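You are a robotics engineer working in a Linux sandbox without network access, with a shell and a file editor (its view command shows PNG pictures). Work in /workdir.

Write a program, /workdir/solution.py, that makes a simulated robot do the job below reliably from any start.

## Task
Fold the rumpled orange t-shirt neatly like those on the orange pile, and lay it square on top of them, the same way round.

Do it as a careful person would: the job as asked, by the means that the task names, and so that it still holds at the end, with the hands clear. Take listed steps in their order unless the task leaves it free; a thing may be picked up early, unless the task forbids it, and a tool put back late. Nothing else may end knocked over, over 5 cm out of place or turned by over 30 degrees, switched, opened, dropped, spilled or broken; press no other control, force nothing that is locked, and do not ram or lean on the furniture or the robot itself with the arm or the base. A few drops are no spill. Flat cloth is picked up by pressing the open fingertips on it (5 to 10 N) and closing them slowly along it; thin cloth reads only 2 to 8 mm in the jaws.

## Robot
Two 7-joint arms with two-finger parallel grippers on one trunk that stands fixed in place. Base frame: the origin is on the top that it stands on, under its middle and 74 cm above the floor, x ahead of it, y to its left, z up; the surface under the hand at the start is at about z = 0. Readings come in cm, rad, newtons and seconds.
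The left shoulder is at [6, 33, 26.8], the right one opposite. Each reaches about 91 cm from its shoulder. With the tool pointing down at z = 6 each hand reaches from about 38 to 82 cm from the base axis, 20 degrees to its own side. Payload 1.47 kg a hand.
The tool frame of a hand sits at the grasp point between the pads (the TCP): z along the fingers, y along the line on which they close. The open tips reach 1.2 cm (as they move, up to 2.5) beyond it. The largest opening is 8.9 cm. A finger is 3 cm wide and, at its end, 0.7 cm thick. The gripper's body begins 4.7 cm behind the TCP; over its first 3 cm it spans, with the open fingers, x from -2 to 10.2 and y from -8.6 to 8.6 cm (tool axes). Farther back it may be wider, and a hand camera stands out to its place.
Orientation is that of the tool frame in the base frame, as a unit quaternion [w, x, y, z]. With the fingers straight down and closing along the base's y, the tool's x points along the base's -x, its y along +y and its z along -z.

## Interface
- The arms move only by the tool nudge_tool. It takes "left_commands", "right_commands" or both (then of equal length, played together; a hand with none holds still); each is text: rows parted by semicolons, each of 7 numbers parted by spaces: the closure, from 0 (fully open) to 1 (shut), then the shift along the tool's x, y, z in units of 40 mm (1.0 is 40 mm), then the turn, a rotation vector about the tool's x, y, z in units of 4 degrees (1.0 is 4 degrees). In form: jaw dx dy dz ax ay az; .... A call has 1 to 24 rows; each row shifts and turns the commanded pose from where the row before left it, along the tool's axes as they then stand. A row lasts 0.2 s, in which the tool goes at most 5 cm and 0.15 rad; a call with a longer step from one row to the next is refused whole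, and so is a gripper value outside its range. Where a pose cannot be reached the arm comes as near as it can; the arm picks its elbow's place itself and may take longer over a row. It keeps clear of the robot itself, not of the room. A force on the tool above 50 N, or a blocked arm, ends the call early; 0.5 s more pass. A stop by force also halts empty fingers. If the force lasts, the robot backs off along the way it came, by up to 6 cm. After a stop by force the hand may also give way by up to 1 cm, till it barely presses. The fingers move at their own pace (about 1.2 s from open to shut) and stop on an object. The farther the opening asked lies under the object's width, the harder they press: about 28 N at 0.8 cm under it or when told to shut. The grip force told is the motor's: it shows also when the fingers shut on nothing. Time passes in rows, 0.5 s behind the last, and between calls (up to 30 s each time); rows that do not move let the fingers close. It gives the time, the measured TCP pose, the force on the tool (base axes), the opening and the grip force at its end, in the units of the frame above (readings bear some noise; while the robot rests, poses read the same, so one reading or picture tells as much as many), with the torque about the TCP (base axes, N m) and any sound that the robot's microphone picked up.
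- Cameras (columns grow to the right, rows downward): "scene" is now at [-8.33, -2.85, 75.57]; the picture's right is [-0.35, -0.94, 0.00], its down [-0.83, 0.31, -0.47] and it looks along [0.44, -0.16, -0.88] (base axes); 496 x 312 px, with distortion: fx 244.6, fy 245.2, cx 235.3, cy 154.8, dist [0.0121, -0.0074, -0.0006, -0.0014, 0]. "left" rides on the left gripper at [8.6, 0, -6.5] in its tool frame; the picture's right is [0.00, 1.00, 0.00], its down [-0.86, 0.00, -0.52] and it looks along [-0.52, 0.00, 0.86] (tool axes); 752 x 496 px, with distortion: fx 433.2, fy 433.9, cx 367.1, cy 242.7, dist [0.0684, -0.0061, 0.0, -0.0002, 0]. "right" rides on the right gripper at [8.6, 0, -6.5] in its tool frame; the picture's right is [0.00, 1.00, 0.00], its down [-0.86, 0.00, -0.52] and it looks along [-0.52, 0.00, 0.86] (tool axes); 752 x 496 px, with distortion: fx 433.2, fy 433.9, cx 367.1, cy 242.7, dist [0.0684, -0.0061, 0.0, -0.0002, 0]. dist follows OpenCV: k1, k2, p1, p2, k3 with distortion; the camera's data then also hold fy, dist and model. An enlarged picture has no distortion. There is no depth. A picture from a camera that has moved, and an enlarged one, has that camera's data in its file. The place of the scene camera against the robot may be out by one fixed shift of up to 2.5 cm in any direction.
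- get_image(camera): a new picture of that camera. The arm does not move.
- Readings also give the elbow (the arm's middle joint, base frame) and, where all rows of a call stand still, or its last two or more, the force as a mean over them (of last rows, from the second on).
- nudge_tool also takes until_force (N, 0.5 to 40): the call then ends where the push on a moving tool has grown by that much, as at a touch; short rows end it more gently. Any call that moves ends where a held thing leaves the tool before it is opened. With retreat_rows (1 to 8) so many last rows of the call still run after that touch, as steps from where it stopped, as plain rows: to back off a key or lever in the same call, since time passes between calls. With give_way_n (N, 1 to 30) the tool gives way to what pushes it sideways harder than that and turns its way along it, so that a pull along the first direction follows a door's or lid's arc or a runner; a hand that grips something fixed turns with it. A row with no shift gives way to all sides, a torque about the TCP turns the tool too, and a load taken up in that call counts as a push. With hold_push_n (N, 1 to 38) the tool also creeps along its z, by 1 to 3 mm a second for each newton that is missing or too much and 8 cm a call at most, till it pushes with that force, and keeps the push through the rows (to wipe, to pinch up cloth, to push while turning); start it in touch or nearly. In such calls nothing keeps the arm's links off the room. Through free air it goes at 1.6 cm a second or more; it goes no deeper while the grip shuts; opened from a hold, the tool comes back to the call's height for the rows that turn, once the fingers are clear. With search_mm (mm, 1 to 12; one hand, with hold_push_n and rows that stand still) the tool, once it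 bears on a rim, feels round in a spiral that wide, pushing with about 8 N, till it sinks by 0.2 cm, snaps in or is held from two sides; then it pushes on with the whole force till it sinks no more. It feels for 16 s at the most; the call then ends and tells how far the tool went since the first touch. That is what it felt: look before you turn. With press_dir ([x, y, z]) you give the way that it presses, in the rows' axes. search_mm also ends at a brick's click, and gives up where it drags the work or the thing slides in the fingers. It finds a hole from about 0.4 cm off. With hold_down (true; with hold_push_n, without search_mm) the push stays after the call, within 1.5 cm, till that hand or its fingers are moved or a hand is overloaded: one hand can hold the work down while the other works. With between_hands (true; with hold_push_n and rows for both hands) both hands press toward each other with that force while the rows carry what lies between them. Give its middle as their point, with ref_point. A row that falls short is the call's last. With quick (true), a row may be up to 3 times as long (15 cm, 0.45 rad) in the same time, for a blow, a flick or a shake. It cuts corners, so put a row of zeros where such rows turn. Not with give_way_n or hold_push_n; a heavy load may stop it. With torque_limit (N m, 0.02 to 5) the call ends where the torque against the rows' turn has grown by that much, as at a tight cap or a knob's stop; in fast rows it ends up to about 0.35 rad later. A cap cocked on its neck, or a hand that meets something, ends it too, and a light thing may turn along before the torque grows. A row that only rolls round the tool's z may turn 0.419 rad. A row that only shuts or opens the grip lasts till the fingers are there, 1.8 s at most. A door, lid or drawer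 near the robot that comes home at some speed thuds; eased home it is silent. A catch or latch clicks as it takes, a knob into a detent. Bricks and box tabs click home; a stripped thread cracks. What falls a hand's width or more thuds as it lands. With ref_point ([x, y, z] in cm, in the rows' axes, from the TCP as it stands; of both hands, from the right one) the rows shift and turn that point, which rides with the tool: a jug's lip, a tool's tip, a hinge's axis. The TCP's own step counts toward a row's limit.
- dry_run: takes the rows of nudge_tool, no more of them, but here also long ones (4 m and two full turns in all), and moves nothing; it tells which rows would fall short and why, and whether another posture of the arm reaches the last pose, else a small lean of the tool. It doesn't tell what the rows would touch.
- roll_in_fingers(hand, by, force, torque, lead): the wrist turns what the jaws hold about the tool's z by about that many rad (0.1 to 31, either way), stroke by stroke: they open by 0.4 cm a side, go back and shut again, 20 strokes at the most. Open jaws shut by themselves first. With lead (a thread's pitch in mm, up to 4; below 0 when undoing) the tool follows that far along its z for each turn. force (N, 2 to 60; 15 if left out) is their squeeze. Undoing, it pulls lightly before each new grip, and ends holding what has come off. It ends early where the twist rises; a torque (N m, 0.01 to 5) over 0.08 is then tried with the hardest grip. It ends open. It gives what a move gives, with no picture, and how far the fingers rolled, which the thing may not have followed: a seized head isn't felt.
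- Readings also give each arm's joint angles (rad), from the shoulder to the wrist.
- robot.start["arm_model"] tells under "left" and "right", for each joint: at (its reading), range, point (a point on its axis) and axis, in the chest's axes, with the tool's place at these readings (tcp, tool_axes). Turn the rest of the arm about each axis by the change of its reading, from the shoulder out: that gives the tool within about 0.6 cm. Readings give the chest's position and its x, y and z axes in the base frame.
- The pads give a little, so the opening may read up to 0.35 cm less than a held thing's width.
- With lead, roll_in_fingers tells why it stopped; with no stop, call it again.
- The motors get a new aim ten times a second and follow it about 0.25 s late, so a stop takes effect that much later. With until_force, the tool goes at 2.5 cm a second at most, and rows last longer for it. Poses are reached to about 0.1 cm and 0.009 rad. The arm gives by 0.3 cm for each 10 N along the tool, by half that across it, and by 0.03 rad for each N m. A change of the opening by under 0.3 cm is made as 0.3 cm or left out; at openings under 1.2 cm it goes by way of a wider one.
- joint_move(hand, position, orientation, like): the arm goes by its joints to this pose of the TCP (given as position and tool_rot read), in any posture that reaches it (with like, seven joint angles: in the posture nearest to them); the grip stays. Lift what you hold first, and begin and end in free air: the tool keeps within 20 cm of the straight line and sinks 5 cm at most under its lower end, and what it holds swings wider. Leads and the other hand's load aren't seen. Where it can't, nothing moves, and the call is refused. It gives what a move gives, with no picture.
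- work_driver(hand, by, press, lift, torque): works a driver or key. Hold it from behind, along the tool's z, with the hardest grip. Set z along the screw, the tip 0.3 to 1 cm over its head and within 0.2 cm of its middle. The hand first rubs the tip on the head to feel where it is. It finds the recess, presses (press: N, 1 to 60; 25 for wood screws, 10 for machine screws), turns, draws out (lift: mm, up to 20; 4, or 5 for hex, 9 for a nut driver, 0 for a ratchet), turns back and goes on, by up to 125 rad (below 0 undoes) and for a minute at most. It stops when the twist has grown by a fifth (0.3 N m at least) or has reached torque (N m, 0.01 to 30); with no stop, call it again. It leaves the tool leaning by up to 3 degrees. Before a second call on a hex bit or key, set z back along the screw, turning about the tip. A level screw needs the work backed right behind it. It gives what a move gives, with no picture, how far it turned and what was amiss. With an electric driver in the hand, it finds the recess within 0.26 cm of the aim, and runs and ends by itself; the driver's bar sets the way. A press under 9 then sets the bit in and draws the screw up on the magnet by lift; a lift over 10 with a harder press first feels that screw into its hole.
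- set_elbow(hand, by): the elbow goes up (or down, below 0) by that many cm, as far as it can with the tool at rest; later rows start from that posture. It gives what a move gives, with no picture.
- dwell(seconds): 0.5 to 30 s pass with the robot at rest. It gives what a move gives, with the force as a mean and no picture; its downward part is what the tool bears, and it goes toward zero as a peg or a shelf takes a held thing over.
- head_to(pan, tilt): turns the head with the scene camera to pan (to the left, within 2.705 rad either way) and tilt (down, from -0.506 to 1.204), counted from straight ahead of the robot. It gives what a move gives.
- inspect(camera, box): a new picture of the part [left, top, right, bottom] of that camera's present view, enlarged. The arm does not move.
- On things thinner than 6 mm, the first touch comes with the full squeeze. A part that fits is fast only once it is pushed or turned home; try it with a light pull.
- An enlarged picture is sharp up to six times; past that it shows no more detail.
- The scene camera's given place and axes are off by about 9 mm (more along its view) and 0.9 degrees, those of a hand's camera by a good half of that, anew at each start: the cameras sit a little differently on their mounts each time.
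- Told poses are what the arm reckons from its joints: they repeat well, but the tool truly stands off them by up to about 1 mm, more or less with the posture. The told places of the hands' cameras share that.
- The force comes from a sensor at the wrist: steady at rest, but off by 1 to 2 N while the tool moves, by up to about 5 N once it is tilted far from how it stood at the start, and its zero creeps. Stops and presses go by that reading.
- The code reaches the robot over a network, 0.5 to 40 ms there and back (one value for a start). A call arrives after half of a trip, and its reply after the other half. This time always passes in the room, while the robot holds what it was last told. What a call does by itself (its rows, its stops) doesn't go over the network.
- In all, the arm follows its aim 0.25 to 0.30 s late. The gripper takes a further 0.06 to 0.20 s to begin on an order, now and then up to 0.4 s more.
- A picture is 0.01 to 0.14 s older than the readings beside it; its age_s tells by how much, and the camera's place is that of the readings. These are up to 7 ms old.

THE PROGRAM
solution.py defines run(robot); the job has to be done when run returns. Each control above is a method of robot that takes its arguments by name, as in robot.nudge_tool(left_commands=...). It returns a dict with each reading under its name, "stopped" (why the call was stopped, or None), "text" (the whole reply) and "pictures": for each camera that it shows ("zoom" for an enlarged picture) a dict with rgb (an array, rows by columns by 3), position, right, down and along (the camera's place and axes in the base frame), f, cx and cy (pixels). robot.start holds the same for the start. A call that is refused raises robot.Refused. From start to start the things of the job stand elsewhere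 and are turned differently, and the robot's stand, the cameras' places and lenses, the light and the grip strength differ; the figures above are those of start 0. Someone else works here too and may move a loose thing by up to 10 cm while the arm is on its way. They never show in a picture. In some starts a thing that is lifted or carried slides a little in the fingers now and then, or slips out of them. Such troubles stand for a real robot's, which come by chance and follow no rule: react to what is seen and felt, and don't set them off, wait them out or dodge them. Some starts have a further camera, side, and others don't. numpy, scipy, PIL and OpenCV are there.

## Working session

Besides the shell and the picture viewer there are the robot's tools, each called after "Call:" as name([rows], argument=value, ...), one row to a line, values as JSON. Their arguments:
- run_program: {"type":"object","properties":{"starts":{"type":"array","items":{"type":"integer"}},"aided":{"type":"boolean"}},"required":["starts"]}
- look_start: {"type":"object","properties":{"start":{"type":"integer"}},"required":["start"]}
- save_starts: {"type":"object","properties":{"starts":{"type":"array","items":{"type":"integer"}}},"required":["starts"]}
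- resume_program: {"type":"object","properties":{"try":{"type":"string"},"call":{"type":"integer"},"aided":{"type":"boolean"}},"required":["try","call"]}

Start 0 reads:
t: 0.0
left_position: [46.19, -2.55, 26.35]
left_tool_rot: [0.0, 0.0, 1.0, 0.0]
left_wrist_force: [0.0, 0.0, 0.0]
left_moment: [0.0, 0.0, 0.0]
left_gripper_width: 8.88
left_grasp_force: 0.1
left_joint angles: [0.672, 0.206, 0.058, 1.686, -0.014, 1.251, -2.409]
left_elbow: [14.5, 25.8, 54.41]
right_position: [40.11, -43.97, 28.09]
right_tool_rot: [0.0, 0.001, 1.0, 0.0]
right_wrist_force: [0.0, 0.0, 0.0]
right_moment: [0.0, 0.0, 0.0]
right_gripper_width: 8.88
right_grasp_force: 0.0
right_joint angles: [-1.042, -0.508, 0.6, 2.276, 0.29, 1.307, 2.562]
right_elbow: [3.32, -22.4, 54.49]
chest position: [0.01, 0.01, 26.8]
chest axes: [[1.0, 0.0, 0.0], [0.0, 1.0, 0.0], [0.0, 0.0, 1.0]]
head pan, tilt: [-0.356, 1.084]
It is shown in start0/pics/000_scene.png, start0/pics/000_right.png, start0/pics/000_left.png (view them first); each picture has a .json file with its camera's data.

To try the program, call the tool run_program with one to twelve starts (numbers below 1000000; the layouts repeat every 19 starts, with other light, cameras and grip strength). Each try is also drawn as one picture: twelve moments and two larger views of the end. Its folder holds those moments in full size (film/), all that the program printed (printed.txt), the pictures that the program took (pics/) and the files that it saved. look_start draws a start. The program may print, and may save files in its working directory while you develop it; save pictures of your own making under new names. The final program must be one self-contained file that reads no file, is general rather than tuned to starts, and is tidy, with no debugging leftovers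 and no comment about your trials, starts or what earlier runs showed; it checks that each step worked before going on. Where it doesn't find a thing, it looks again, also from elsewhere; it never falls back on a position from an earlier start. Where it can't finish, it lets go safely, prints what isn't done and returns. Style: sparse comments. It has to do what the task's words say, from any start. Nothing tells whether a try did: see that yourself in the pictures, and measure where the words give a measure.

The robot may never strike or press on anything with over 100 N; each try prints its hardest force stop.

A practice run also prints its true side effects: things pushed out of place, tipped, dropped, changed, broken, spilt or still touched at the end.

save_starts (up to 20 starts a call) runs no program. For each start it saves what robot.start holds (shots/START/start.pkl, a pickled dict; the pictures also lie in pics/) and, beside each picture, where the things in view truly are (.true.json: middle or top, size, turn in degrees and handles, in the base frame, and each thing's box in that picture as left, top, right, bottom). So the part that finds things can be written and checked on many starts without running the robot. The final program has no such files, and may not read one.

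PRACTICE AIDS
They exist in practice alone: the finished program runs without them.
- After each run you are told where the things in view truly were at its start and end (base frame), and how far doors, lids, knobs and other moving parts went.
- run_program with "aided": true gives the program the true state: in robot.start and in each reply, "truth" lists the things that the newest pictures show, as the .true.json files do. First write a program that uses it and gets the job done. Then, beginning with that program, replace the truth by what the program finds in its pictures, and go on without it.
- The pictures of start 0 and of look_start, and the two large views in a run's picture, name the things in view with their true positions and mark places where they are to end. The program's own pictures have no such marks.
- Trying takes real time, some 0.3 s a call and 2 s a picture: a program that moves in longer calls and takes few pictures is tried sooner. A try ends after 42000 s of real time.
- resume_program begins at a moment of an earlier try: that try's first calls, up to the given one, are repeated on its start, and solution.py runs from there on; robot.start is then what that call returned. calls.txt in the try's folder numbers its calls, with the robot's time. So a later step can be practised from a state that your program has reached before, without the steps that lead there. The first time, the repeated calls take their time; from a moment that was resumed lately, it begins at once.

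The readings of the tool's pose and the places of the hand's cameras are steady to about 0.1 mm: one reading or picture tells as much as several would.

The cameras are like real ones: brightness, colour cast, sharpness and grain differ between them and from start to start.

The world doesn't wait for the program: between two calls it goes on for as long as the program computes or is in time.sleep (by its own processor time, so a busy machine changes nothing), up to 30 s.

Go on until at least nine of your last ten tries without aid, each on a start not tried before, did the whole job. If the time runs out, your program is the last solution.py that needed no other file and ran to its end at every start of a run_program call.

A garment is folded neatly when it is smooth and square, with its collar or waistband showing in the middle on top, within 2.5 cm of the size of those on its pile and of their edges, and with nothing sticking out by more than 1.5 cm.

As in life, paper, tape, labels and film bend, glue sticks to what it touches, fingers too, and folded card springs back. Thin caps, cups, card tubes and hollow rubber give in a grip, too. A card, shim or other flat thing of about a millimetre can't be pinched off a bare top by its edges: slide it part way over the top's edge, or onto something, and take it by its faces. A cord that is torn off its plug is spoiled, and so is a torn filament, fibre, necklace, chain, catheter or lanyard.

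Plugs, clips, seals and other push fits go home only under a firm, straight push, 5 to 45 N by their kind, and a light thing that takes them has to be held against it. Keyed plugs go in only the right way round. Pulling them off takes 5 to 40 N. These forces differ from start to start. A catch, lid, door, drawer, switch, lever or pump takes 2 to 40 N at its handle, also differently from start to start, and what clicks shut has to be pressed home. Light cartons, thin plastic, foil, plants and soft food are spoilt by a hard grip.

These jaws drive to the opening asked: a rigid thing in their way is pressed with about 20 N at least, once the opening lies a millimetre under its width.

```bash
cd /workdir; ls -laR . | head -50; cat start0/pics/*.json; nproc; free -g; python3 -c "import sys; print(sys.version)"; pip list 2>/dev/null
```

```text
.:
total 16
drwxr-xr-x  4 agent agent 4096 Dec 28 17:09 .
drwxr-xr-x 22 root  root  4096 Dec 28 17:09 ..
drwxr-xr-x  2 agent agent 4096 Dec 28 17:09 pics
drwxr-xr-x  3 agent agent 4096 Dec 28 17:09 start0

./pics:
total 8
drwxr-xr-x 2 agent agent 4096 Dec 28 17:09 .
drwxr-xr-x 4 agent agent 4096 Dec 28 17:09 ..

./start0:
total 12
drwxr-xr-x 3 agent agent 4096 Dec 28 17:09 .
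drwxr-xr-x 4 agent agent 4096 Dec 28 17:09 ..
drwxr-xr-x 2 agent agent 4096 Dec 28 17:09 pics

./start0/pics:
total 1104
drwxr-xr-x 2 agent agent   4096 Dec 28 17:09 .
drwxr-xr-x 3 agent agent   4096 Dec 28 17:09 ..
-rw-r--r-- 1 agent agent    264 Jan  1  1970 000_left.json
-rw-r--r-- 1 agent agent 381177 Jan  1  1970 000_left.png
-rw-r--r-- 1 agent agent    265 Jan  1  1970 000_right.json
-rw-r--r-- 1 agent agent 506959 Jan  1  1970 000_right.png
-rw-r--r-- 1 agent agent    275 Jan  1  1970 000_scene.json
-rw-r--r-- 1 agent agent 216456 Jan  1  1970 000_scene.png
{"position": [37.52, -2.57, 32.8], "right": [0.0002, 1.0, -0.0], "down": [0.855, -0.0001, 0.5186], "along": [0.5186, -0.0002, -0.855], "f": 433.2, "cx": 367.1, "cy": 242.7, "fy": 433.9, "dist": [0.0684, -0.0061, 0.0, -0.0002, 0], "model": "radial", "age_s": 0.047}{"position": [31.52, -43.98, 34.52], "right": [0.0012, 1.0, -0.0], "down": [0.8554, -0.001, 0.518], "along": [0.518, -0.0006, -0.8554], "f": 433.2, "cx": 367.1, "cy": 242.7, "fy": 433.9, "dist": [0.0684, -0.0061, 0.0, -0.0002, 0], "model": "radial", "age_s": 0.045}{"position": [-8.33, -2.85, 75.57], "right": [-0.3486, -0.9373, 0.0], "down": [-0.8286, 0.3082, -0.4674], "along": [0.438, -0.1629, -0.8841], "f": 244.6, "cx": 235.3, "cy": 154.8, "fy": 245.2, "dist": [0.0121, -0.0074, -0.0006, -0.0014, 0], "model": "radial", "age_s": 0.055}2
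               total        used        free      shared  buff/cache   available
Mem:               3           0           3           0           0           3
Swap:              0           0           0
3.13.15 (main, Aug  5 2026, 12:25:43) [GCC 15.3.0]
```

View /workdir/start0/pics/000_scene.png

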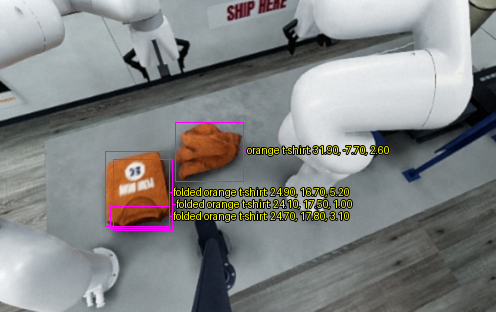

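View /workdir/start0/pics/000_left.png

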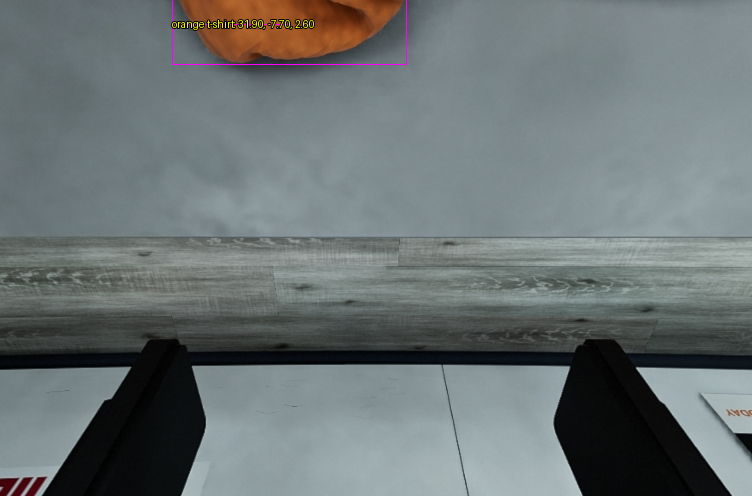

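View /workdir/start0/pics/000_right.png

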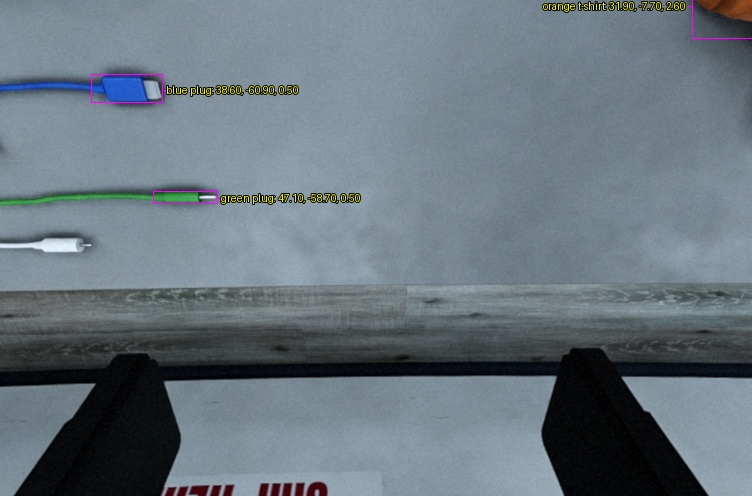

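Call:
save_starts(starts=[0,1,2,3,4,5,6,7,8,9,10,11,12,13,14,15,16,17,18])

```text
shots/0: start.pkl, pics/000_scene.true.json, pics/000_right.true.json, pics/000_left.true.json
shots/1: start.pkl, pics/000_scene.true.json, pics/000_right.true.json, pics/000_left.true.json, pics/000_side.true.json
shots/2: start.pkl, pics/000_scene.true.json, pics/000_right.true.json, pics/000_left.true.json
shots/3: start.pkl, pics/000_scene.true.json, pics/000_right.true.json, pics/000_left.true.json, pics/000_side.true.json
shots/4: start.pkl, pics/000_scene.true.json, pics/000_right.true.json, pics/000_left.true.json, pics/000_side.true.json
shots/5: start.pkl, pics/000_scene.true.json, pics/000_right.true.json, pics/000_left.true.json, pics/000_side.true.json
shots/6: start.pkl, pics/000_scene.true.json, pics/000_right.true.json, pics/000_left.true.json, pics/000_side.true.json
shots/7: start.pkl, pics/000_scene.true.json, pics/000_right.true.json, pics/000_left.true.json
shots/8: start.pkl, pics/000_scene.true.json, pics/000_right.true.json, pics/000_left.true.json, pics/000_side.true.json
shots/9: start.pkl, pics/000_scene.true.json, pics/000_right.true.json, pics/000_left.true.json, pics/000_side.true.json
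shots/10: start.pkl, pics/000_scene.true.json, pics/000_right.true.json, pics/000_left.true.json, pics/000_side.true.json
shots/11: start.pkl, pics/000_scene.true.json, pics/000_right.true.json, pics/000_left.true.json, pics/000_side.true.json
shots/12: start.pkl, pics/000_scene.true.json, pics/000_right.true.json, pics/000_left.true.json, pics/000_side.true.json
shots/13: start.pkl, pics/000_scene.true.json, pics/000_right.true.json, pics/000_left.true.json, pics/000_side.true.json
shots/14: start.pkl, pics/000_scene.true.json, pics/000_right.true.json, pics/000_left.true.json, pics/000_side.true.json
shots/15: start.pkl, pics/000_scene.true.json, pics/000_right.true.json, pics/000_left.true.json, pics/000_side.true.json
shots/16: start.pkl, pics/000_scene.true.json, pics/000_right.true.json, pics/000_left.true.json, pics/000_side.true.json
shots/17: start.pkl, pics/000_scene.true.json, pics/000_right.true.json, pics/000_left.true.json, pics/000_side.true.json
shots/18: start.pkl, pics/000_scene.true.json, pics/000_right.true.json, pics/000_left.true.json, pics/000_side.true.json
```

Call:
look_start(start=1)

```text
t: 0.0
left_position: [38.63, 5.93, 29.37]
left_tool_rot: [-0.001, 0.001, 1.0, 0.001]
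left_wrist_force: [0.0, 0.0, 0.0]
left_moment: [0.0, 0.0, 0.0]
left_gripper_width: 8.88
left_grasp_force: 0.1
left_joint angles: [0.567, -0.185, 0.115, 2.049, 0.021, 1.278, -2.47]
left_elbow: [5.49, 32.61, 56.6]
right_position: [41.73, -33.3, 30.03]
right_tool_rot: [-0.001, 0.0, 1.0, 0.001]
right_wrist_force: [0.0, 0.0, 0.0]
right_moment: [0.0, 0.0, 0.0]
right_gripper_width: 8.88
right_grasp_force: 0.1
right_joint angles: [-1.019, -0.632, 0.77, 2.213, 0.429, 1.428, 2.721]
right_elbow: [1.59, -19.02, 52.69]
chest position: [-0.0, 0.01, 26.81]
chest axes: [[1.0, 0.0, 0.0], [0.0, 1.0, 0.0], [0.0, 0.0, 1.0]]
pictures: runs/002_start1/pics/000_scene.png, runs/002_start1/pics/000_right.png, runs/002_start1/pics/000_left.png, runs/002_start1/pics/000_side.png
```

```bash
cd /workdir; ls shots/1 shots/1/pics; cat shots/0/pics/000_scene.true.json; echo; cat shots/1/pics/000_side.true.json; echo; python3 -c "
import pickle
d=pickle.load(open('shots/1/start.pkl','rb'))
for k,v in d.items():
    if k=='pictures':
        for c,p in v.items(): print(c,{a:(b.shape if a=='rgb' else b) for a,b in p.items()})
    else: print(k,repr(v))
"; python3 -c "
import numpy,scipy,cv2,PIL; print(numpy.__version__,scipy.__version__,cv2.__version__,PIL.__version__)
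import importlib
for m in ['numba','torch','skimage','sklearn','matplotlib','mujoco','jax']:
    try: importlib.import_module(m); print(m,'yes')
    except Exception as e: print(m,'no')
"; which gcc g++ cc clang
```

```text
shots/1:
pics
start.pkl

shots/1/pics:
000_left.json
000_left.png
000_left.true.json
000_right.json
000_right.png
000_right.true.json
000_scene.json
000_scene.png
000_scene.true.json
000_side.json
000_side.png
000_side.true.json
{"time_s": 0.0, "things": [{"name": "orange t-shirt", "centre": [31.9, -7.7, 2.6], "corners": [[42.2, -13.3, 0.5], [39.5, -1.1, 3.1], [23.8, 3.1, 0.8], [26.5, -17.8, 0.8]], "top_z": 7.3, "own_corners": [[30.3, -6.7, 0.1], [32.5, -13.0, 0.1], [34.0, -16.9, 0.5], [26.8, 0.8, 0.1]], "lies_open": 0.24, "neck": [29.8, -19.0, 0.1], "box": [175, 122, 243, 181]}, {"name": "green plug", "centre": [47.1, -58.7, 0.5], "size": [1.0, 1.0, 5.1], "yaw": 0.0, "tilt": 90, "foot_top_z": [-0.1, 1.1]}, {"name": "blue plug", "centre": [38.6, -60.9, 0.5], "size": [1.7, 0.9, 4.6], "yaw": 0.0, "tilt": 90, "foot_top_z": [0.0, 0.9]}, {"name": "folded orange t-shirt", "centre": [24.9, 16.7, 5.2], "size": [18.9, 22.9, 2.1], "yaw": 84.0, "tilt": 0, "foot_top_z": [4.2, 6.2], "box": [105, 151, 169, 226]}, {"name": "folded orange t-shirt", "centre": [24.7, 17.8, 3.1], "size": [18.9, 22.9, 2.1], "yaw": 85.0, "tilt": 0, "foot_top_z": [1.8, 4.3], "box": [110, 206, 169, 228]}, {"name": "folded orange t-shirt", "centre": [24.1, 17.5, 1.0], "size": [18.9, 22.9, 2.1], "yaw": 82.0, "tilt": 0, "foot_top_z": [-0.2, 2.2], "box": [113, 159, 172, 230]}]}
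{"time_s": 0.0, "things": [{"name": "orange t-shirt", "centre": [28.0, -10.4, 2.6], "corners": [[39.6, -12.3, 0.5], [33.1, -1.7, 3.1], [16.9, -2.8, 0.8], [26.2, -21.7, 0.8]], "top_z": 7.3, "own_corners": [[26.2, -10.0, 0.1], [30.4, -15.2, 0.1], [33.1, -18.5, 0.5], [20.5, -4.1, 0.1]], "lies_open": 0.24, "neck": [29.7, -21.8, 0.1], "box": [158, 190, 173, 197]}, {"name": "folded orange t-shirt", "centre": [29.9, 30.6, 5.2], "size": [18.9, 22.9, 2.1], "yaw": 118.0, "tilt": 0, "foot_top_z": [4.2, 6.2], "box": [183, 188, 195, 195]}, {"name": "green plug", "centre": [47.1, -53.7, 0.5], "size": [1.0, 1.0, 5.1], "yaw": 0.0, "tilt": 90, "foot_top_z": [-0.1, 1.1]}, {"name": "blue plug", "centre": [38.6, -55.9, 0.5], "size": [1.7, 0.9, 4.6], "yaw": 0.0, "tilt": 90, "foot_top_z": [0.0, 0.9]}, {"name": "folded orange t-shirt", "centre": [29.4, 31.5, 3.1], "size": [18.9, 22.9, 2.1], "yaw": 119.0, "tilt": 0, "foot_top_z": [1.8, 4.3]}, {"name": "folded orange t-shirt", "centre": [29.1, 30.7, 1.0], "size": [18.9, 22.9, 2.1], "yaw": 117.0, "tilt": 0, "foot_top_z": [-0.2, 2.2]}]}
stopped None
text 't: 0.0\nleft_position: [38.63, 5.93, 29.37]\nleft_tool_rot: [-0.001, 0.001, 1.0, 0.001]\nleft_wrist_force: [0.0, 0.0, 0.0]\nleft_moment: [0.0, 0.0, 0.0]\nleft_gripper_width: 8.88\nleft_grasp_force: 0.1\nleft_joint angles: [0.567, -0.185, 0.115, 2.049, 0.021, 1.278, -2.47]\nleft_elbow: [5.49, 32.61, 56.6]\nright_position: [41.73, -33.3, 30.03]\nright_tool_rot: [-0.001, 0.0, 1.0, 0.001]\nright_wrist_force: [0.0, 0.0, 0.0]\nright_moment: [0.0, 0.0, 0.0]\nright_gripper_width: 8.88\nright_grasp_force: 0.1\nright_joint angles: [-1.019, -0.632, 0.77, 2.213, 0.429, 1.428, 2.721]\nright_elbow: [1.59, -19.02, 52.69]\nchest position: [-0.0, 0.01, 26.81]\nchest axes: [[1.0, 0.0, 0.0], [0.0, 1.0, 0.0], [0.0,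 0.0, 1.0]]'
t 0.0
left_position [38.63, 5.93, 29.37]
left_tool_rot [-0.001, 0.001, 1.0, 0.001]
left_wrist_force [0.0, 0.0, 0.0]
left_moment [0.0, 0.0, 0.0]
left_gripper_width 8.88
left_grasp_force 0.1
left_joint angles [0.567, -0.185, 0.115, 2.049, 0.021, 1.278, -2.47]
left_elbow [5.49, 32.61, 56.6]
right_position [41.73, -33.3, 30.03]
right_tool_rot [-0.001, 0.0, 1.0, 0.001]
right_wrist_force [0.0, 0.0, 0.0]
right_moment [0.0, 0.0, 0.0]
right_gripper_width 8.88
right_grasp_force 0.1
right_joint angles [-1.019, -0.632, 0.77, 2.213, 0.429, 1.428, 2.721]
right_elbow [1.59, -19.02, 52.69]
chest position [-0.0, 0.01, 26.81]
chest axes [[1.0, 0.0, 0.0], [0.0, 1.0, 0.0], [0.0, 0.0, 1.0]]
scene {'position': array([322.21, 604.68, 146.63]), 'right': array([-0.3592,  0.9333,  0.    ]), 'down': array([ 0.2949,  0.1135, -0.9487]), 'along': array([-0.8854, -0.3408, -0.316 ]), 'f': 209.7, 'cx': 235.3, 'cy': 154.8, 'fy': 210.2, 'dist': array([ 0.0121, -0.0074, -0.0006, -0.0014,  0.    ]), 'model': 'radial', 'age_s': 0.023, 'rgb': (312, 496, 3)}
right {'position': array([ 33.13, -33.39,  36.49]), 'right': array([3.e-04, 1.e+00, 9.e-04]), 'down': array([ 8.567e-01, -8.000e-04,  5.159e-01]), 'along': array([ 5.159e-01,  6.000e-04, -8.567e-01]), 'f': 433.2, 'cx': 367.1, 'cy': 242.7, 'fy': 433.9, 'dist': array([ 0.0684, -0.0061,  0.    , -0.0002,  0.    ]), 'model': 'radial', 'age_s': 0.044, 'rgb': (496, 752, 3)}
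left {'position': array([29.98,  5.93, 35.85]), 'right': array([3.e-03, 1.e+00, 8.e-04]), 'down': array([ 0.8566, -0.0029,  0.516 ]), 'along': array([ 0.516 , -0.0009, -0.8566]), 'f': 433.2, 'cx': 367.1, 'cy': 242.7, 'fy': 433.9, 'dist': array([ 0.0684, -0.0061,  0.    , -0.0002,  0.    ]), 'model': 'radial', 'age_s': 0.043, 'rgb': (496, 752, 3)}
side {'position': array([353.3 , 144.88, 146.54]), 'right': array([0.1113, 0.9938, 0.    ]), 'down': array([ 0.3391, -0.038 , -0.94  ]), 'along': array([-0.9341,  0.1046, -0.3412]), 'f': 185.9, 'cx': 270.9, 'cy': 175.5, 'fy': 186.2, 'dist': array([-0.0015, -0.0006,  0.0006,  0.0019,  0.    ]), 'model': 'radial', 'age_s': 0.047, 'rgb': (344, 544, 3)}
arm_model {'left': {'at': [0.56776, -0.18466, 0.11467, 2.04814, 0.02182, 1.27828, -2.46947], 'range': [[-3.05433, 3.05433], [-2.02458, 2.05949], [-3.05433, 3.05433], [-0.05236, 3.15905], [-3.05433, 3.05433], [-1.65806, 3.10669], [-3.05433, 3.05433]], 'point': [[6.0, 33.0, 0.0], [6.0, 33.0, 0.0], [1.46, 35.89, 28.81], [5.46, 32.63, 29.76], [32.73, 10.64, 27.26], [32.73, 10.64, 27.26], [38.65, 5.9, 17.55]], 'axis': [[0.0, 0.0, -1.0], [0.5377, 0.8432, 0.0], [0.1548, -0.0987, -0.983], [0.6289, 0.7772, 0.021], [-0.7478, 0.5973, 0.2897], [0.6241, 0.7813, 0.0002], [0.0009, -0.001, 1.0]], 'slides': [False, False, False, False, False, False, False], 'tcp': [38.64, 5.92, 2.57], 'tool_axes': [[-1.0, 0.0019, 0.001], [0.0019, 1.0, 0.001], [-0.0009, 0.001, -1.0]]}, 'right': {'at': [-1.01857, -0.63111, 0.77004, 2.21238, 0.42865, 1.4282, 2.72097], 'range': [[-3.05433, 3.05433], [-2.02458, 2.05949], [-3.05433, 3.05433], [-0.05236, 3.15905], [-3.05433, 3.05433], [-1.65806, 3.10669], [-3.05433, 3.05433]], 'point': [[6.0, -33.0, 0.0], [6.0, -33.0, 0.0], [-3.07, -18.28, 23.66], [1.64, -18.95, 25.88], [34.83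, -30.25, 27.94], [34.83, -30.25, 27.94], [41.75, -33.33, 18.22]], 'axis': [[0.0, 0.0, 1.0], [0.8514, 0.5246, 0.0], [-0.3096, 0.5024, 0.8073], [0.3164, 0.8551, -0.4108], [0.9037, -0.4034, -0.1438], [0.4077, 0.9131, 0.0006], [-0.0012, 0.0012, -1.0]], 'slides': [False, False, False, False, False, False, False], 'tcp': [41.73, -33.31, 3.24], 'tool_axes': [[-1.0, -0.0007, 0.0012], [-0.0007, 1.0, 0.0012], [-0.0012, 0.0012, -1.0]]}}
2.3.5 1.16.1 4.12.0 12.3.0
numba no
torch no
skimage no
sklearn no
matplotlib no
mujoco yes
jax nowhich: no gcc in (/usr/local/sbin:/usr/local/bin:/usr/sbin:/usr/bin:/sbin:/bin)
which: no g++ in (/usr/local/sbin:/usr/local/bin:/usr/sbin:/usr/bin:/sbin:/bin)
which: no cc in (/usr/local/sbin:/usr/local/bin:/usr/sbin:/usr/bin:/sbin:/bin)
which: no clang in (/usr/local/sbin:/usr/local/bin:/usr/sbin:/usr/bin:/sbin:/bin)
```

```bash
cd /workdir; mkdir -p tmp; python3 -c "
import pickle,numpy as np,cv2
ims=[]
for s in range(19):
    d=pickle.load(open(f'shots/{s}/start.pkl','rb'))
    im=d['pictures']['scene']['rgb']
    print(s,im.shape,[ (c,p['rgb'].shape) for c,p in d['pictures'].items()])
    im=cv2.resize(im,(496,312)).copy()
    cv2.putText(im,str(s),(5,25),0,1,(255,0,0),2)
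    ims.append(im)
ims.append(ims[0]*0)
g=np.vstack([np.hstack(ims[i*4:i*4+4]) for i in range(5)])
cv2.imwrite('tmp/all.png',g[:,:,::-1])
"
```

```text
0 (312, 496, 3) [('scene', (312, 496, 3)), ('right', (496, 752, 3)), ('left', (496, 752, 3))]
1 (312, 496, 3) [('scene', (312, 496, 3)), ('right', (496, 752, 3)), ('left', (496, 752, 3)), ('side', (344, 544, 3))]
2 (312, 496, 3) [('scene', (312, 496, 3)), ('right', (496, 752, 3)), ('left', (496, 752, 3))]
3 (312, 496, 3) [('scene', (312, 496, 3)), ('right', (496, 752, 3)), ('left', (496, 752, 3)), ('side', (344, 544, 3))]
4 (312, 496, 3) [('scene', (312, 496, 3)), ('right', (496, 752, 3)), ('left', (496, 752, 3)), ('side', (344, 544, 3))]
5 (312, 496, 3) [('scene', (312, 496, 3)), ('right', (496, 752, 3)), ('left', (496, 752, 3)), ('side', (344, 544, 3))]
6 (312, 496, 3) [('scene', (312, 496, 3)), ('right', (496, 752, 3)), ('left', (496, 752, 3)), ('side', (344, 544, 3))]
7 (312, 496, 3) [('scene', (312, 496, 3)), ('right', (496, 752, 3)), ('left', (496, 752, 3))]
8 (312, 496, 3) [('scene', (312, 496, 3)), ('right', (496, 752, 3)), ('left', (496, 752, 3)), ('side', (344, 544, 3))]
9 (312, 496, 3) [('scene', (312, 496, 3)), ('right', (496, 752, 3)), ('left', (496, 752, 3)), ('side', (344, 544, 3))]
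10 (312, 496, 3) [('scene', (312, 496, 3)), ('right', (496, 752, 3)), ('left', (496, 752, 3)), ('side', (344, 544, 3))]
11 (312, 496, 3) [('scene', (312, 496, 3)), ('right', (496, 752, 3)), ('left', (496, 752, 3)), ('side', (344, 544, 3))]
12 (312, 496, 3) [('scene', (312, 496, 3)), ('right', (496, 752, 3)), ('left', (496, 752, 3)), ('side', (344, 544, 3))]
13 (312, 496, 3) [('scene', (312, 496, 3)), ('right', (496, 752, 3)), ('left', (496, 752, 3)), ('side', (344, 544, 3))]
14 (312, 496, 3) [('scene', (312, 496, 3)), ('right', (496, 752, 3)), ('left', (496, 752, 3)), ('side', (344, 544, 3))]
15 (312, 496, 3) [('scene', (312, 496, 3)), ('right', (496, 752, 3)), ('left', (496, 752, 3)), ('side', (344, 544, 3))]
16 (312, 496, 3) [('scene', (312, 496, 3)), ('right', (496, 752, 3)), ('left', (496, 752, 3)), ('side', (344, 544, 3))]
17 (312, 496, 3) [('scene', (312, 496, 3)), ('right', (496, 752, 3)), ('left', (496, 752, 3)), ('side', (344, 544, 3))]
18 (312, 496, 3) [('scene', (312, 496, 3)), ('right', (496, 752, 3)), ('left', (496, 752, 3)), ('side', (344, 544, 3))]
```

View /workdir/tmp/all.png

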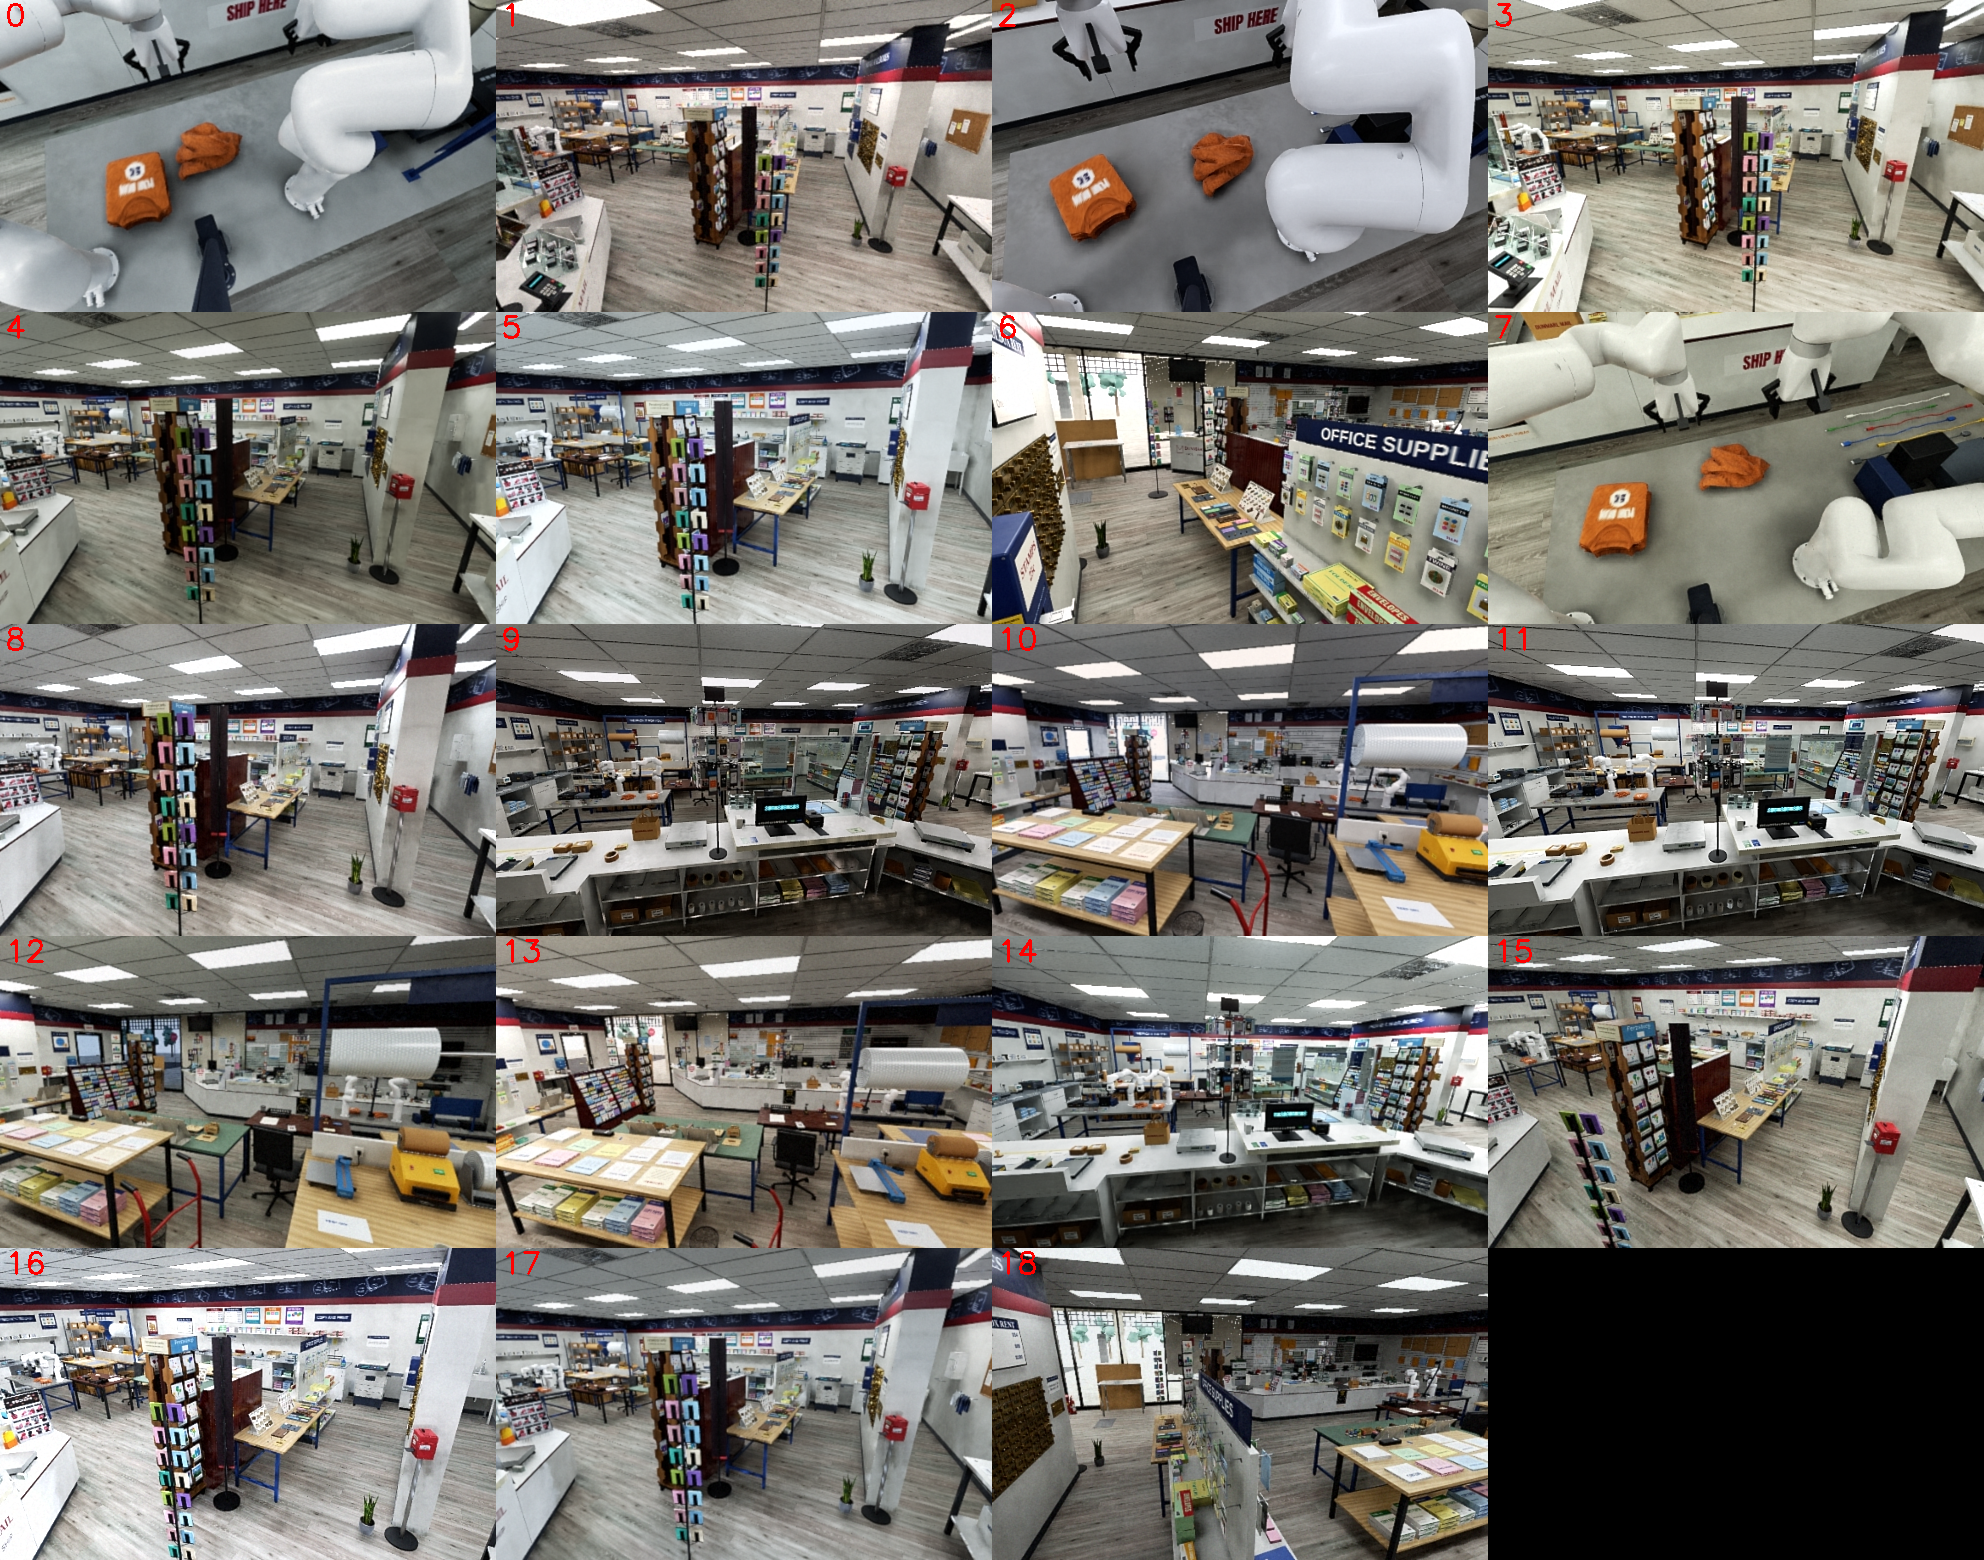

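```bash
cd /workdir; python3 -c "
import json,glob,pickle,numpy as np
for s in range(19):
    d=pickle.load(open(f'shots/{s}/start.pkl','rb'))
    print('---',s,d['left_position'],d['right_position'],d['pictures']['scene']['position'], d['pictures']['left']['f'], d.get('head pan, tilt'))
    seen=set()
    for f in glob.glob(f'shots/{s}/pics/*.true.json'):
        for t in json.load(open(f))['things']:
            t.pop('box',None)
            k=json.dumps(t)
            if k not in seen:
                seen.add(k)
    for k in sorted(seen):
        t=json.loads(k)
        if t['name']=='orange t-shirt': print(' ',t)
        elif t['name'].startswith('folded'):
            if t['centre'][2]>4: print(' ',t)
        else: print('    ',t['name'],t['centre'],t.get('size'))
"
```

```text
--- 0 [46.19, -2.55, 26.35] [40.11, -43.97, 28.09] [-8.33 -2.85 75.57] 433.2 [-0.356, 1.084]
     blue plug [38.6, -60.9, 0.5] [1.7, 0.9, 4.6]
  {'name': 'folded orange t-shirt', 'centre': [24.9, 16.7, 5.2], 'size': [18.9, 22.9, 2.1], 'yaw': 84.0, 'tilt': 0, 'foot_top_z': [4.2, 6.2]}
     green plug [47.1, -58.7, 0.5] [1.0, 1.0, 5.1]
  {'name': 'orange t-shirt', 'centre': [31.9, -7.7, 2.6], 'corners': [[42.2, -13.3, 0.5], [39.5, -1.1, 3.1], [23.8, 3.1, 0.8], [26.5, -17.8, 0.8]], 'top_z': 7.3, 'own_corners': [[30.3, -6.7, 0.1], [32.5, -13.0, 0.1], [34.0, -16.9, 0.5], [26.8, 0.8, 0.1]], 'lies_open': 0.24, 'neck': [29.8, -19.0, 0.1]}
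--- 1 [38.63, 5.93, 29.37] [41.73, -33.3, 30.03] [322.21 604.68 146.63] 433.2 None
     blue plug [38.6, -55.9, 0.5] [1.7, 0.9, 4.6]
  {'name': 'folded orange t-shirt', 'centre': [29.9, 30.6, 5.2], 'size': [18.9, 22.9, 2.1], 'yaw': 118.0, 'tilt': 0, 'foot_top_z': [4.2, 6.2]}
     green plug [47.1, -53.7, 0.5] [1.0, 1.0, 5.1]
  {'name': 'orange t-shirt', 'centre': [28.0, -10.4, 2.6], 'corners': [[39.6, -12.3, 0.5], [33.1, -1.7, 3.1], [16.9, -2.8, 0.8], [26.2, -21.7, 0.8]], 'top_z': 7.3, 'own_corners': [[26.2, -10.0, 0.1], [30.4, -15.2, 0.1], [33.1, -18.5, 0.5], [20.5, -4.1, 0.1]], 'lies_open': 0.24, 'neck': [29.7, -21.8, 0.1]}
--- 2 [46.22, 3.12, 36.48] [36.74, -38.67, 36.27] [-7.56 -3.06 76.26] 433.2 [-0.347, 1.004]
     blue plug [43.6, -60.9, 0.5] [1.7, 0.9, 4.6]
  {'name': 'folded orange t-shirt', 'centre': [35.3, 20.6, 5.2], 'size': [18.9, 22.9, 2.1], 'yaw': 107.0, 'tilt': 0, 'foot_top_z': [4.2, 6.2]}
     green plug [52.1, -58.7, 0.5] [1.0, 1.0, 5.1]
     grey plug [35.0, -59.9, 0.6] [2.0, 1.1, 4.6]
  {'name': 'orange t-shirt', 'centre': [35.4, -19.3, 2.6], 'corners': [[47.0, -21.0, 0.5], [40.3, -10.5, 3.1], [24.1, -12.0, 0.8], [33.9, -30.7, 0.8]], 'top_z': 7.3, 'own_corners': [[33.6, -19.0, 0.1], [37.9, -24.1, 0.1], [40.6, -27.3, 0.5], [27.7, -13.2, 0.1]], 'lies_open': 0.24, 'neck': [37.4, -30.7, 0.1]}
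--- 3 [45.57, -8.0, 26.14] [43.92, -46.64, 29.39] [324.46 604.14 127.11] 433.2 None
     blue plug [38.6, -65.9, 0.5] [1.7, 0.9, 4.6]
  {'name': 'folded orange t-shirt', 'centre': [26.8, 16.4, 5.2], 'size': [18.9, 22.9, 2.1], 'yaw': 92.0, 'tilt': 0, 'foot_top_z': [4.2, 6.2]}
     green plug [47.1, -63.7, 0.5] [1.0, 1.0, 5.1]
  {'name': 'orange t-shirt', 'centre': [30.1, -12.2, 2.6], 'corners': [[40.4, -17.8, 0.5], [37.8, -5.7, 3.1], [22.1, -1.3, 0.8], [24.7, -22.3, 0.8]], 'top_z': 7.3, 'own_corners': [[28.5, -11.2, 0.1], [30.7, -17.5, 0.1], [32.2, -21.5, 0.5], [25.0, -3.7, 0.1]], 'lies_open': 0.24, 'neck': [27.9, -23.5, 0.1]}
--- 4 [38.09, 9.05, 29.65] [34.82, -17.99, 36.09] [285.66 662.52 112.37] 433.2 None
  {'name': 'folded orange t-shirt', 'centre': [33.6, 31.8, 5.2], 'size': [18.9, 22.9, 2.1], 'yaw': 103.0, 'tilt': 0, 'foot_top_z': [4.2, 6.2]}
  {'name': 'orange t-shirt', 'centre': [31.0, 2.2, 2.6], 'corners': [[41.8, -2.4, 0.5], [38.0, 9.4, 3.1], [21.9, 12.2, 0.8], [26.6, -8.4, 0.8]], 'top_z': 7.3, 'own_corners': [[29.3, 3.0, 0.1], [32.2, -3.1, 0.1], [34.0, -6.9, 0.5], [25.1, 10.1, 0.1]], 'lies_open': 0.24, 'neck': [30.0, -9.3, 0.1]}
--- 5 [37.0, 12.71, 35.04] [36.11, -15.16, 32.77] [308.84 686.48 122.66] 433.2 None
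  {'name': 'folded orange t-shirt', 'centre': [29.8, 32.1, 5.2], 'size': [18.9, 22.9, 2.1], 'yaw': 87.0, 'tilt': 0, 'foot_top_z': [4.2, 6.2]}
  {'name': 'orange t-shirt', 'centre': [33.4, -6.4, 2.6], 'corners': [[44.9, -8.5, 0.5], [38.6, 2.2, 3.1], [22.3, 1.4, 0.8], [31.4, -17.7, 0.8]], 'top_z': 7.3, 'own_corners': [[31.5, -6.0, 0.1], [35.7, -11.2, 0.1], [38.3, -14.5, 0.5], [25.9, 0.0, 0.1]], 'lies_open': 0.24, 'neck': [34.9, -17.8, 0.1]}
--- 6 [37.16, 12.2, 33.04] [42.79, -25.78, 26.2] [-279.72  672.67  111.73] 433.2 None
     blue plug [43.6, -50.9, 0.5] [1.7, 0.9, 4.6]
  {'name': 'folded orange t-shirt', 'centre': [41.6, 32.7, 5.2], 'size': [18.9, 22.9, 2.1], 'yaw': 88.0, 'tilt': 0, 'foot_top_z': [4.2, 6.2]}
     green plug [52.1, -48.7, 0.5] [1.0, 1.0, 5.1]
     grey plug [35.0, -49.9, 0.6] [2.0, 1.1, 4.6]
  {'name': 'orange t-shirt', 'centre': [41.5, -6.3, 2.6], 'corners': [[52.6, -10.2, 0.5], [48.0, 1.4, 3.1], [31.8, 3.2, 0.8], [37.8, -17.1, 0.8]], 'top_z': 7.3, 'own_corners': [[39.8, -5.6, 0.1], [43.0, -11.4, 0.1], [45.1, -15.1, 0.5], [35.1, 1.3, 0.1]], 'lies_open': 0.24, 'neck': [41.2, -17.8, 0.1]}
--- 7 [45.96, -5.29, 26.04] [33.91, -31.54, 35.03] [-6.78 -2.51 76.86] 433.2 [-0.265, 0.939]
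  {'name': 'folded orange t-shirt', 'centre': [35.1, 19.3, 5.2], 'size': [18.9, 22.9, 2.1], 'yaw': 77.0, 'tilt': 0, 'foot_top_z': [4.2, 6.2]}
  {'name': 'orange t-shirt', 'centre': [44.5, -19.7, 2.6], 'corners': [[53.4, -15.0, 3.1], [39.0, -7.4, 0.8], [37.0, -28.4, 0.8], [53.3, -27.5, 0.5]], 'top_z': 7.3, 'own_corners': [[43.1, -18.4, 0.1], [43.9, -25.1, 0.1], [44.5, -29.3, 0.5], [41.4, -10.4, 0.1]], 'lies_open': 0.24, 'neck': [39.9, -30.3, 0.1]}
--- 8 [36.54, 13.87, 30.55] [35.92, -15.58, 34.98] [279.94 672.37  92.8 ] 433.2 None
  {'name': 'folded orange t-shirt', 'centre': [37.0, 38.8, 5.2], 'size': [18.9, 22.9, 2.1], 'yaw': 106.0, 'tilt': 0, 'foot_top_z': [4.2, 6.2]}
  {'name': 'orange t-shirt', 'centre': [34.1, -6.3, 2.6], 'corners': [[45.7, -5.0, 0.5], [37.3, 3.3, 2.3], [21.2, -2.1, 0.7], [35.5, -17.7, 0.8]], 'top_z': 7.3, 'own_corners': [[32.2, -6.5, 0.1], [37.7, -10.3, 0.1], [41.1, -12.7, 0.5], [25.0, -2.3, 0.1]], 'lies_open': 0.24, 'neck': [38.8, -16.8, 0.1]}
--- 9 [38.39, 7.71, 36.03] [37.3, -27.36, 36.48] [345.32 118.3  107.27] 433.2 None
  {'name': 'folded orange t-shirt', 'centre': [32.5, 28.2, 5.2], 'size': [18.9, 22.9, 2.1], 'yaw': 105.0, 'tilt': 0, 'foot_top_z': [4.2, 6.2]}
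  {'name': 'orange t-shirt', 'centre': [29.0, -10.4, 2.6], 'corners': [[40.7, -9.5, 0.5], [31.9, -0.7, 3.1], [16.4, -5.7, 0.8], [30.0, -21.8, 0.8]], 'top_z': 7.3, 'own_corners': [[27.1, -10.4, 0.1], [32.5, -14.5, 0.1], [35.8, -17.0, 0.5], [20.1, -6.1, 0.1]], 'lies_open': 0.24, 'neck': [33.4, -21.1, 0.1]}
--- 10 [38.05, 9.24, 28.74] [38.97, -24.91, 29.81] [-361.48  133.32  100.  ] 433.2 None
     blue plug [43.6, -50.9, 0.5] [1.7, 0.9, 4.6]
  {'name': 'folded orange t-shirt', 'centre': [29.3, 31.0, 5.2], 'size': [18.9, 22.9, 2.1], 'yaw': 111.0, 'tilt': 0, 'foot_top_z': [4.2, 6.2]}
     green plug [52.1, -48.7, 0.5] [1.0, 1.0, 5.1]
     grey plug [35.0, -49.9, 0.6] [2.0, 1.1, 4.6]
  {'name': 'orange t-shirt', 'centre': [32.9, 2.6, 2.6], 'corners': [[42.8, -3.5, 0.5], [40.9, 8.7, 3.1], [25.5, 13.9, 0.8], [26.9, -7.2, 0.8]], 'top_z': 7.3, 'own_corners': [[31.3, 3.7, 0.1], [33.2, -2.7, 0.1], [34.5, -6.7, 0.5], [28.3, 11.4, 0.1]], 'lies_open': 0.24, 'neck': [30.1, -8.5, 0.1]}
--- 11 [37.55, 11.22, 33.14] [33.82, -19.75, 36.34] [341.22 115.5  109.09] 433.2 None
  {'name': 'folded orange t-shirt', 'centre': [47.4, 26.6, 5.2], 'size': [18.9, 22.9, 2.1], 'yaw': 89.0, 'tilt': 0, 'foot_top_z': [4.2, 6.2]}
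  {'name': 'orange t-shirt', 'centre': [30.6, -7.1, 2.6], 'corners': [[42.1, -9.1, 0.5], [35.7, 1.5, 3.1], [19.5, 0.6, 0.8], [28.7, -18.4, 0.8]], 'top_z': 7.3, 'own_corners': [[28.7, -6.7, 0.1], [32.9, -11.9, 0.1], [35.5, -15.2, 0.5], [23.0, -0.7, 0.1]], 'lies_open': 0.24, 'neck': [32.1, -18.5, 0.1]}
--- 12 [46.21, -2.22, 34.15] [44.76, -45.98, 26.04] [-372.61   62.3   102.47] 433.2 None
  {'name': 'folded orange t-shirt', 'centre': [31.1, 19.7, 5.2], 'size': [18.9, 22.9, 2.1], 'yaw': 90.0, 'tilt': 0, 'foot_top_z': [4.2, 6.2]}
     green plug [42.1, -58.7, 0.5] [1.0, 1.0, 5.1]
  {'name': 'orange t-shirt', 'centre': [22.1, -15.4, 2.6], 'corners': [[33.7, -14.1, 0.5], [24.6, -5.7, 3.1], [9.3, -11.1, 0.8], [23.4, -26.8, 0.8]], 'top_z': 7.3, 'own_corners': [[20.2, -15.5, 0.1], [25.7, -19.4, 0.1], [29.1, -21.8, 0.5], [13.0, -11.4, 0.1]], 'lies_open': 0.24, 'neck': [26.8, -25.9, 0.1]}
--- 13 [45.01, 10.74, 28.51] [42.85, -17.38, 30.01] [-358.57  142.81  125.4 ] 433.2 None
  {'name': 'folded orange t-shirt', 'centre': [32.1, 26.1, 5.2], 'size': [18.9, 22.9, 2.1], 'yaw': 74.0, 'tilt': 0, 'foot_top_z': [4.2, 6.2]}
     green plug [52.1, -48.7, 0.5] [1.0, 1.0, 5.1]
  {'name': 'orange t-shirt', 'centre': [30.8, 1.0, 2.6], 'corners': [[42.3, -1.4, 0.5], [36.2, 9.5, 3.1], [20.0, 9.1, 0.8], [28.6, -10.2, 0.8]], 'top_z': 7.3, 'own_corners': [[29.0, 1.5, 0.1], [33.0, -3.9, 0.1], [35.5, -7.2, 0.5], [23.5, 7.7, 0.1]], 'lies_open': 0.24, 'neck': [32.0, -10.4, 0.1]}
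--- 14 [38.92, -4.29, 28.32] [43.96, -45.87, 31.7] [341.42  97.13 100.42] 433.2 None
  {'name': 'folded orange t-shirt', 'centre': [28.4, 18.4, 5.2], 'size': [18.9, 22.9, 2.1], 'yaw': 89.0, 'tilt': 0, 'foot_top_z': [4.2, 6.2]}
     green plug [37.1, -63.7, 0.5] [1.0, 1.0, 5.1]
  {'name': 'orange t-shirt', 'centre': [18.7, -12.9, 2.6], 'corners': [[30.0, -16.3, 0.5], [24.9, -4.9, 3.1], [8.6, -4.0, 0.8], [15.5, -23.9, 0.8]], 'top_z': 7.3, 'own_corners': [[17.0, -12.3, 0.1], [20.5, -18.0, 0.1], [22.7, -21.5, 0.5], [12.0, -5.7, 0.1]], 'lies_open': 0.24, 'neck': [19.0, -24.4, 0.1]}
--- 15 [37.85, 9.86, 34.28] [42.6, -17.98, 26.45] [233.4  693.39 154.63] 433.2 None
  {'name': 'folded orange t-shirt', 'centre': [35.8, 34.4, 5.2], 'size': [18.9, 22.9, 2.1], 'yaw': 94.0, 'tilt': 0, 'foot_top_z': [4.2, 6.2]}
     green plug [52.1, -48.7, 0.5] [1.0, 1.0, 5.1]
  {'name': 'orange t-shirt', 'centre': [34.6, 3.3, 2.6], 'corners': [[46.1, 1.3, 0.5], [39.7, 11.9, 3.1], [23.4, 11.0, 0.8], [32.7, -8.0, 0.8]], 'top_z': 7.3, 'own_corners': [[32.7, 3.7, 0.1], [36.9, -1.5, 0.1], [39.5, -4.8, 0.5], [27.0, 9.7, 0.1]], 'lies_open': 0.24, 'neck': [36.2, -8.1, 0.1]}
--- 16 [38.48, 7.29, 31.6] [40.52, -30.26, 26.89] [281.25 694.88 155.31] 433.2 None
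     blue plug [38.6, -55.9, 0.5] [1.7, 0.9, 4.6]
  {'name': 'folded orange t-shirt', 'centre': [27.5, 22.0, 5.2], 'size': [18.9, 22.9, 2.1], 'yaw': 69.0, 'tilt': 0, 'foot_top_z': [4.2, 6.2]}
     green plug [47.1, -53.7, 0.5] [1.0, 1.0, 5.1]
  {'name': 'orange t-shirt', 'centre': [28.2, -11.3, 2.6], 'corners': [[39.8, -12.5, 0.5], [32.7, -2.3, 3.1], [16.5, -4.4, 0.8], [27.1, -22.7, 0.8]], 'top_z': 7.3, 'own_corners': [[26.3, -11.0, 0.1], [30.8, -15.9, 0.1], [33.7, -19.0, 0.5], [20.2, -5.4, 0.1]], 'lies_open': 0.24, 'neck': [30.6, -22.5, 0.1]}
--- 17 [38.82, 5.14, 31.34] [48.23, -37.29, 25.72] [281.78 659.25 120.61] 433.2 None
     blue plug [43.6, -60.9, 0.5] [1.7, 0.9, 4.6]
  {'name': 'folded orange t-shirt', 'centre': [35.1, 16.9, 5.2], 'size': [18.9, 22.9, 2.1], 'yaw': 109.0, 'tilt': 0, 'foot_top_z': [4.2, 6.2]}
     green plug [52.1, -58.7, 0.5] [1.0, 1.0, 5.1]
  {'name': 'orange t-shirt', 'centre': [34.3, -9.6, 2.6], 'corners': [[44.6, -15.0, 0.5], [41.8, -2.9, 3.1], [26.0, 1.1, 0.8], [29.0, -19.8, 0.8]], 'top_z': 7.3, 'own_corners': [[32.6, -8.6, 0.1], [35.0, -14.9, 0.1], [36.5, -18.8, 0.5], [29.0, -1.2, 0.1]], 'lies_open': 0.24, 'neck': [32.3, -20.9, 0.1]}
--- 18 [46.23, -2.15, 27.45] [38.45, -51.26, 31.14] [-365.62  566.17  123.79] 433.2 None
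     blue plug [33.6, -60.9, 0.5] [1.7, 0.9, 4.6]
  {'name': 'folded orange t-shirt', 'centre': [31.3, 24.2, 5.2], 'size': [18.9, 22.9, 2.1], 'yaw': 122.0, 'tilt': 0, 'foot_top_z': [4.2, 6.2]}
     green plug [42.1, -58.7, 0.5] [1.0, 1.0, 5.1]
```

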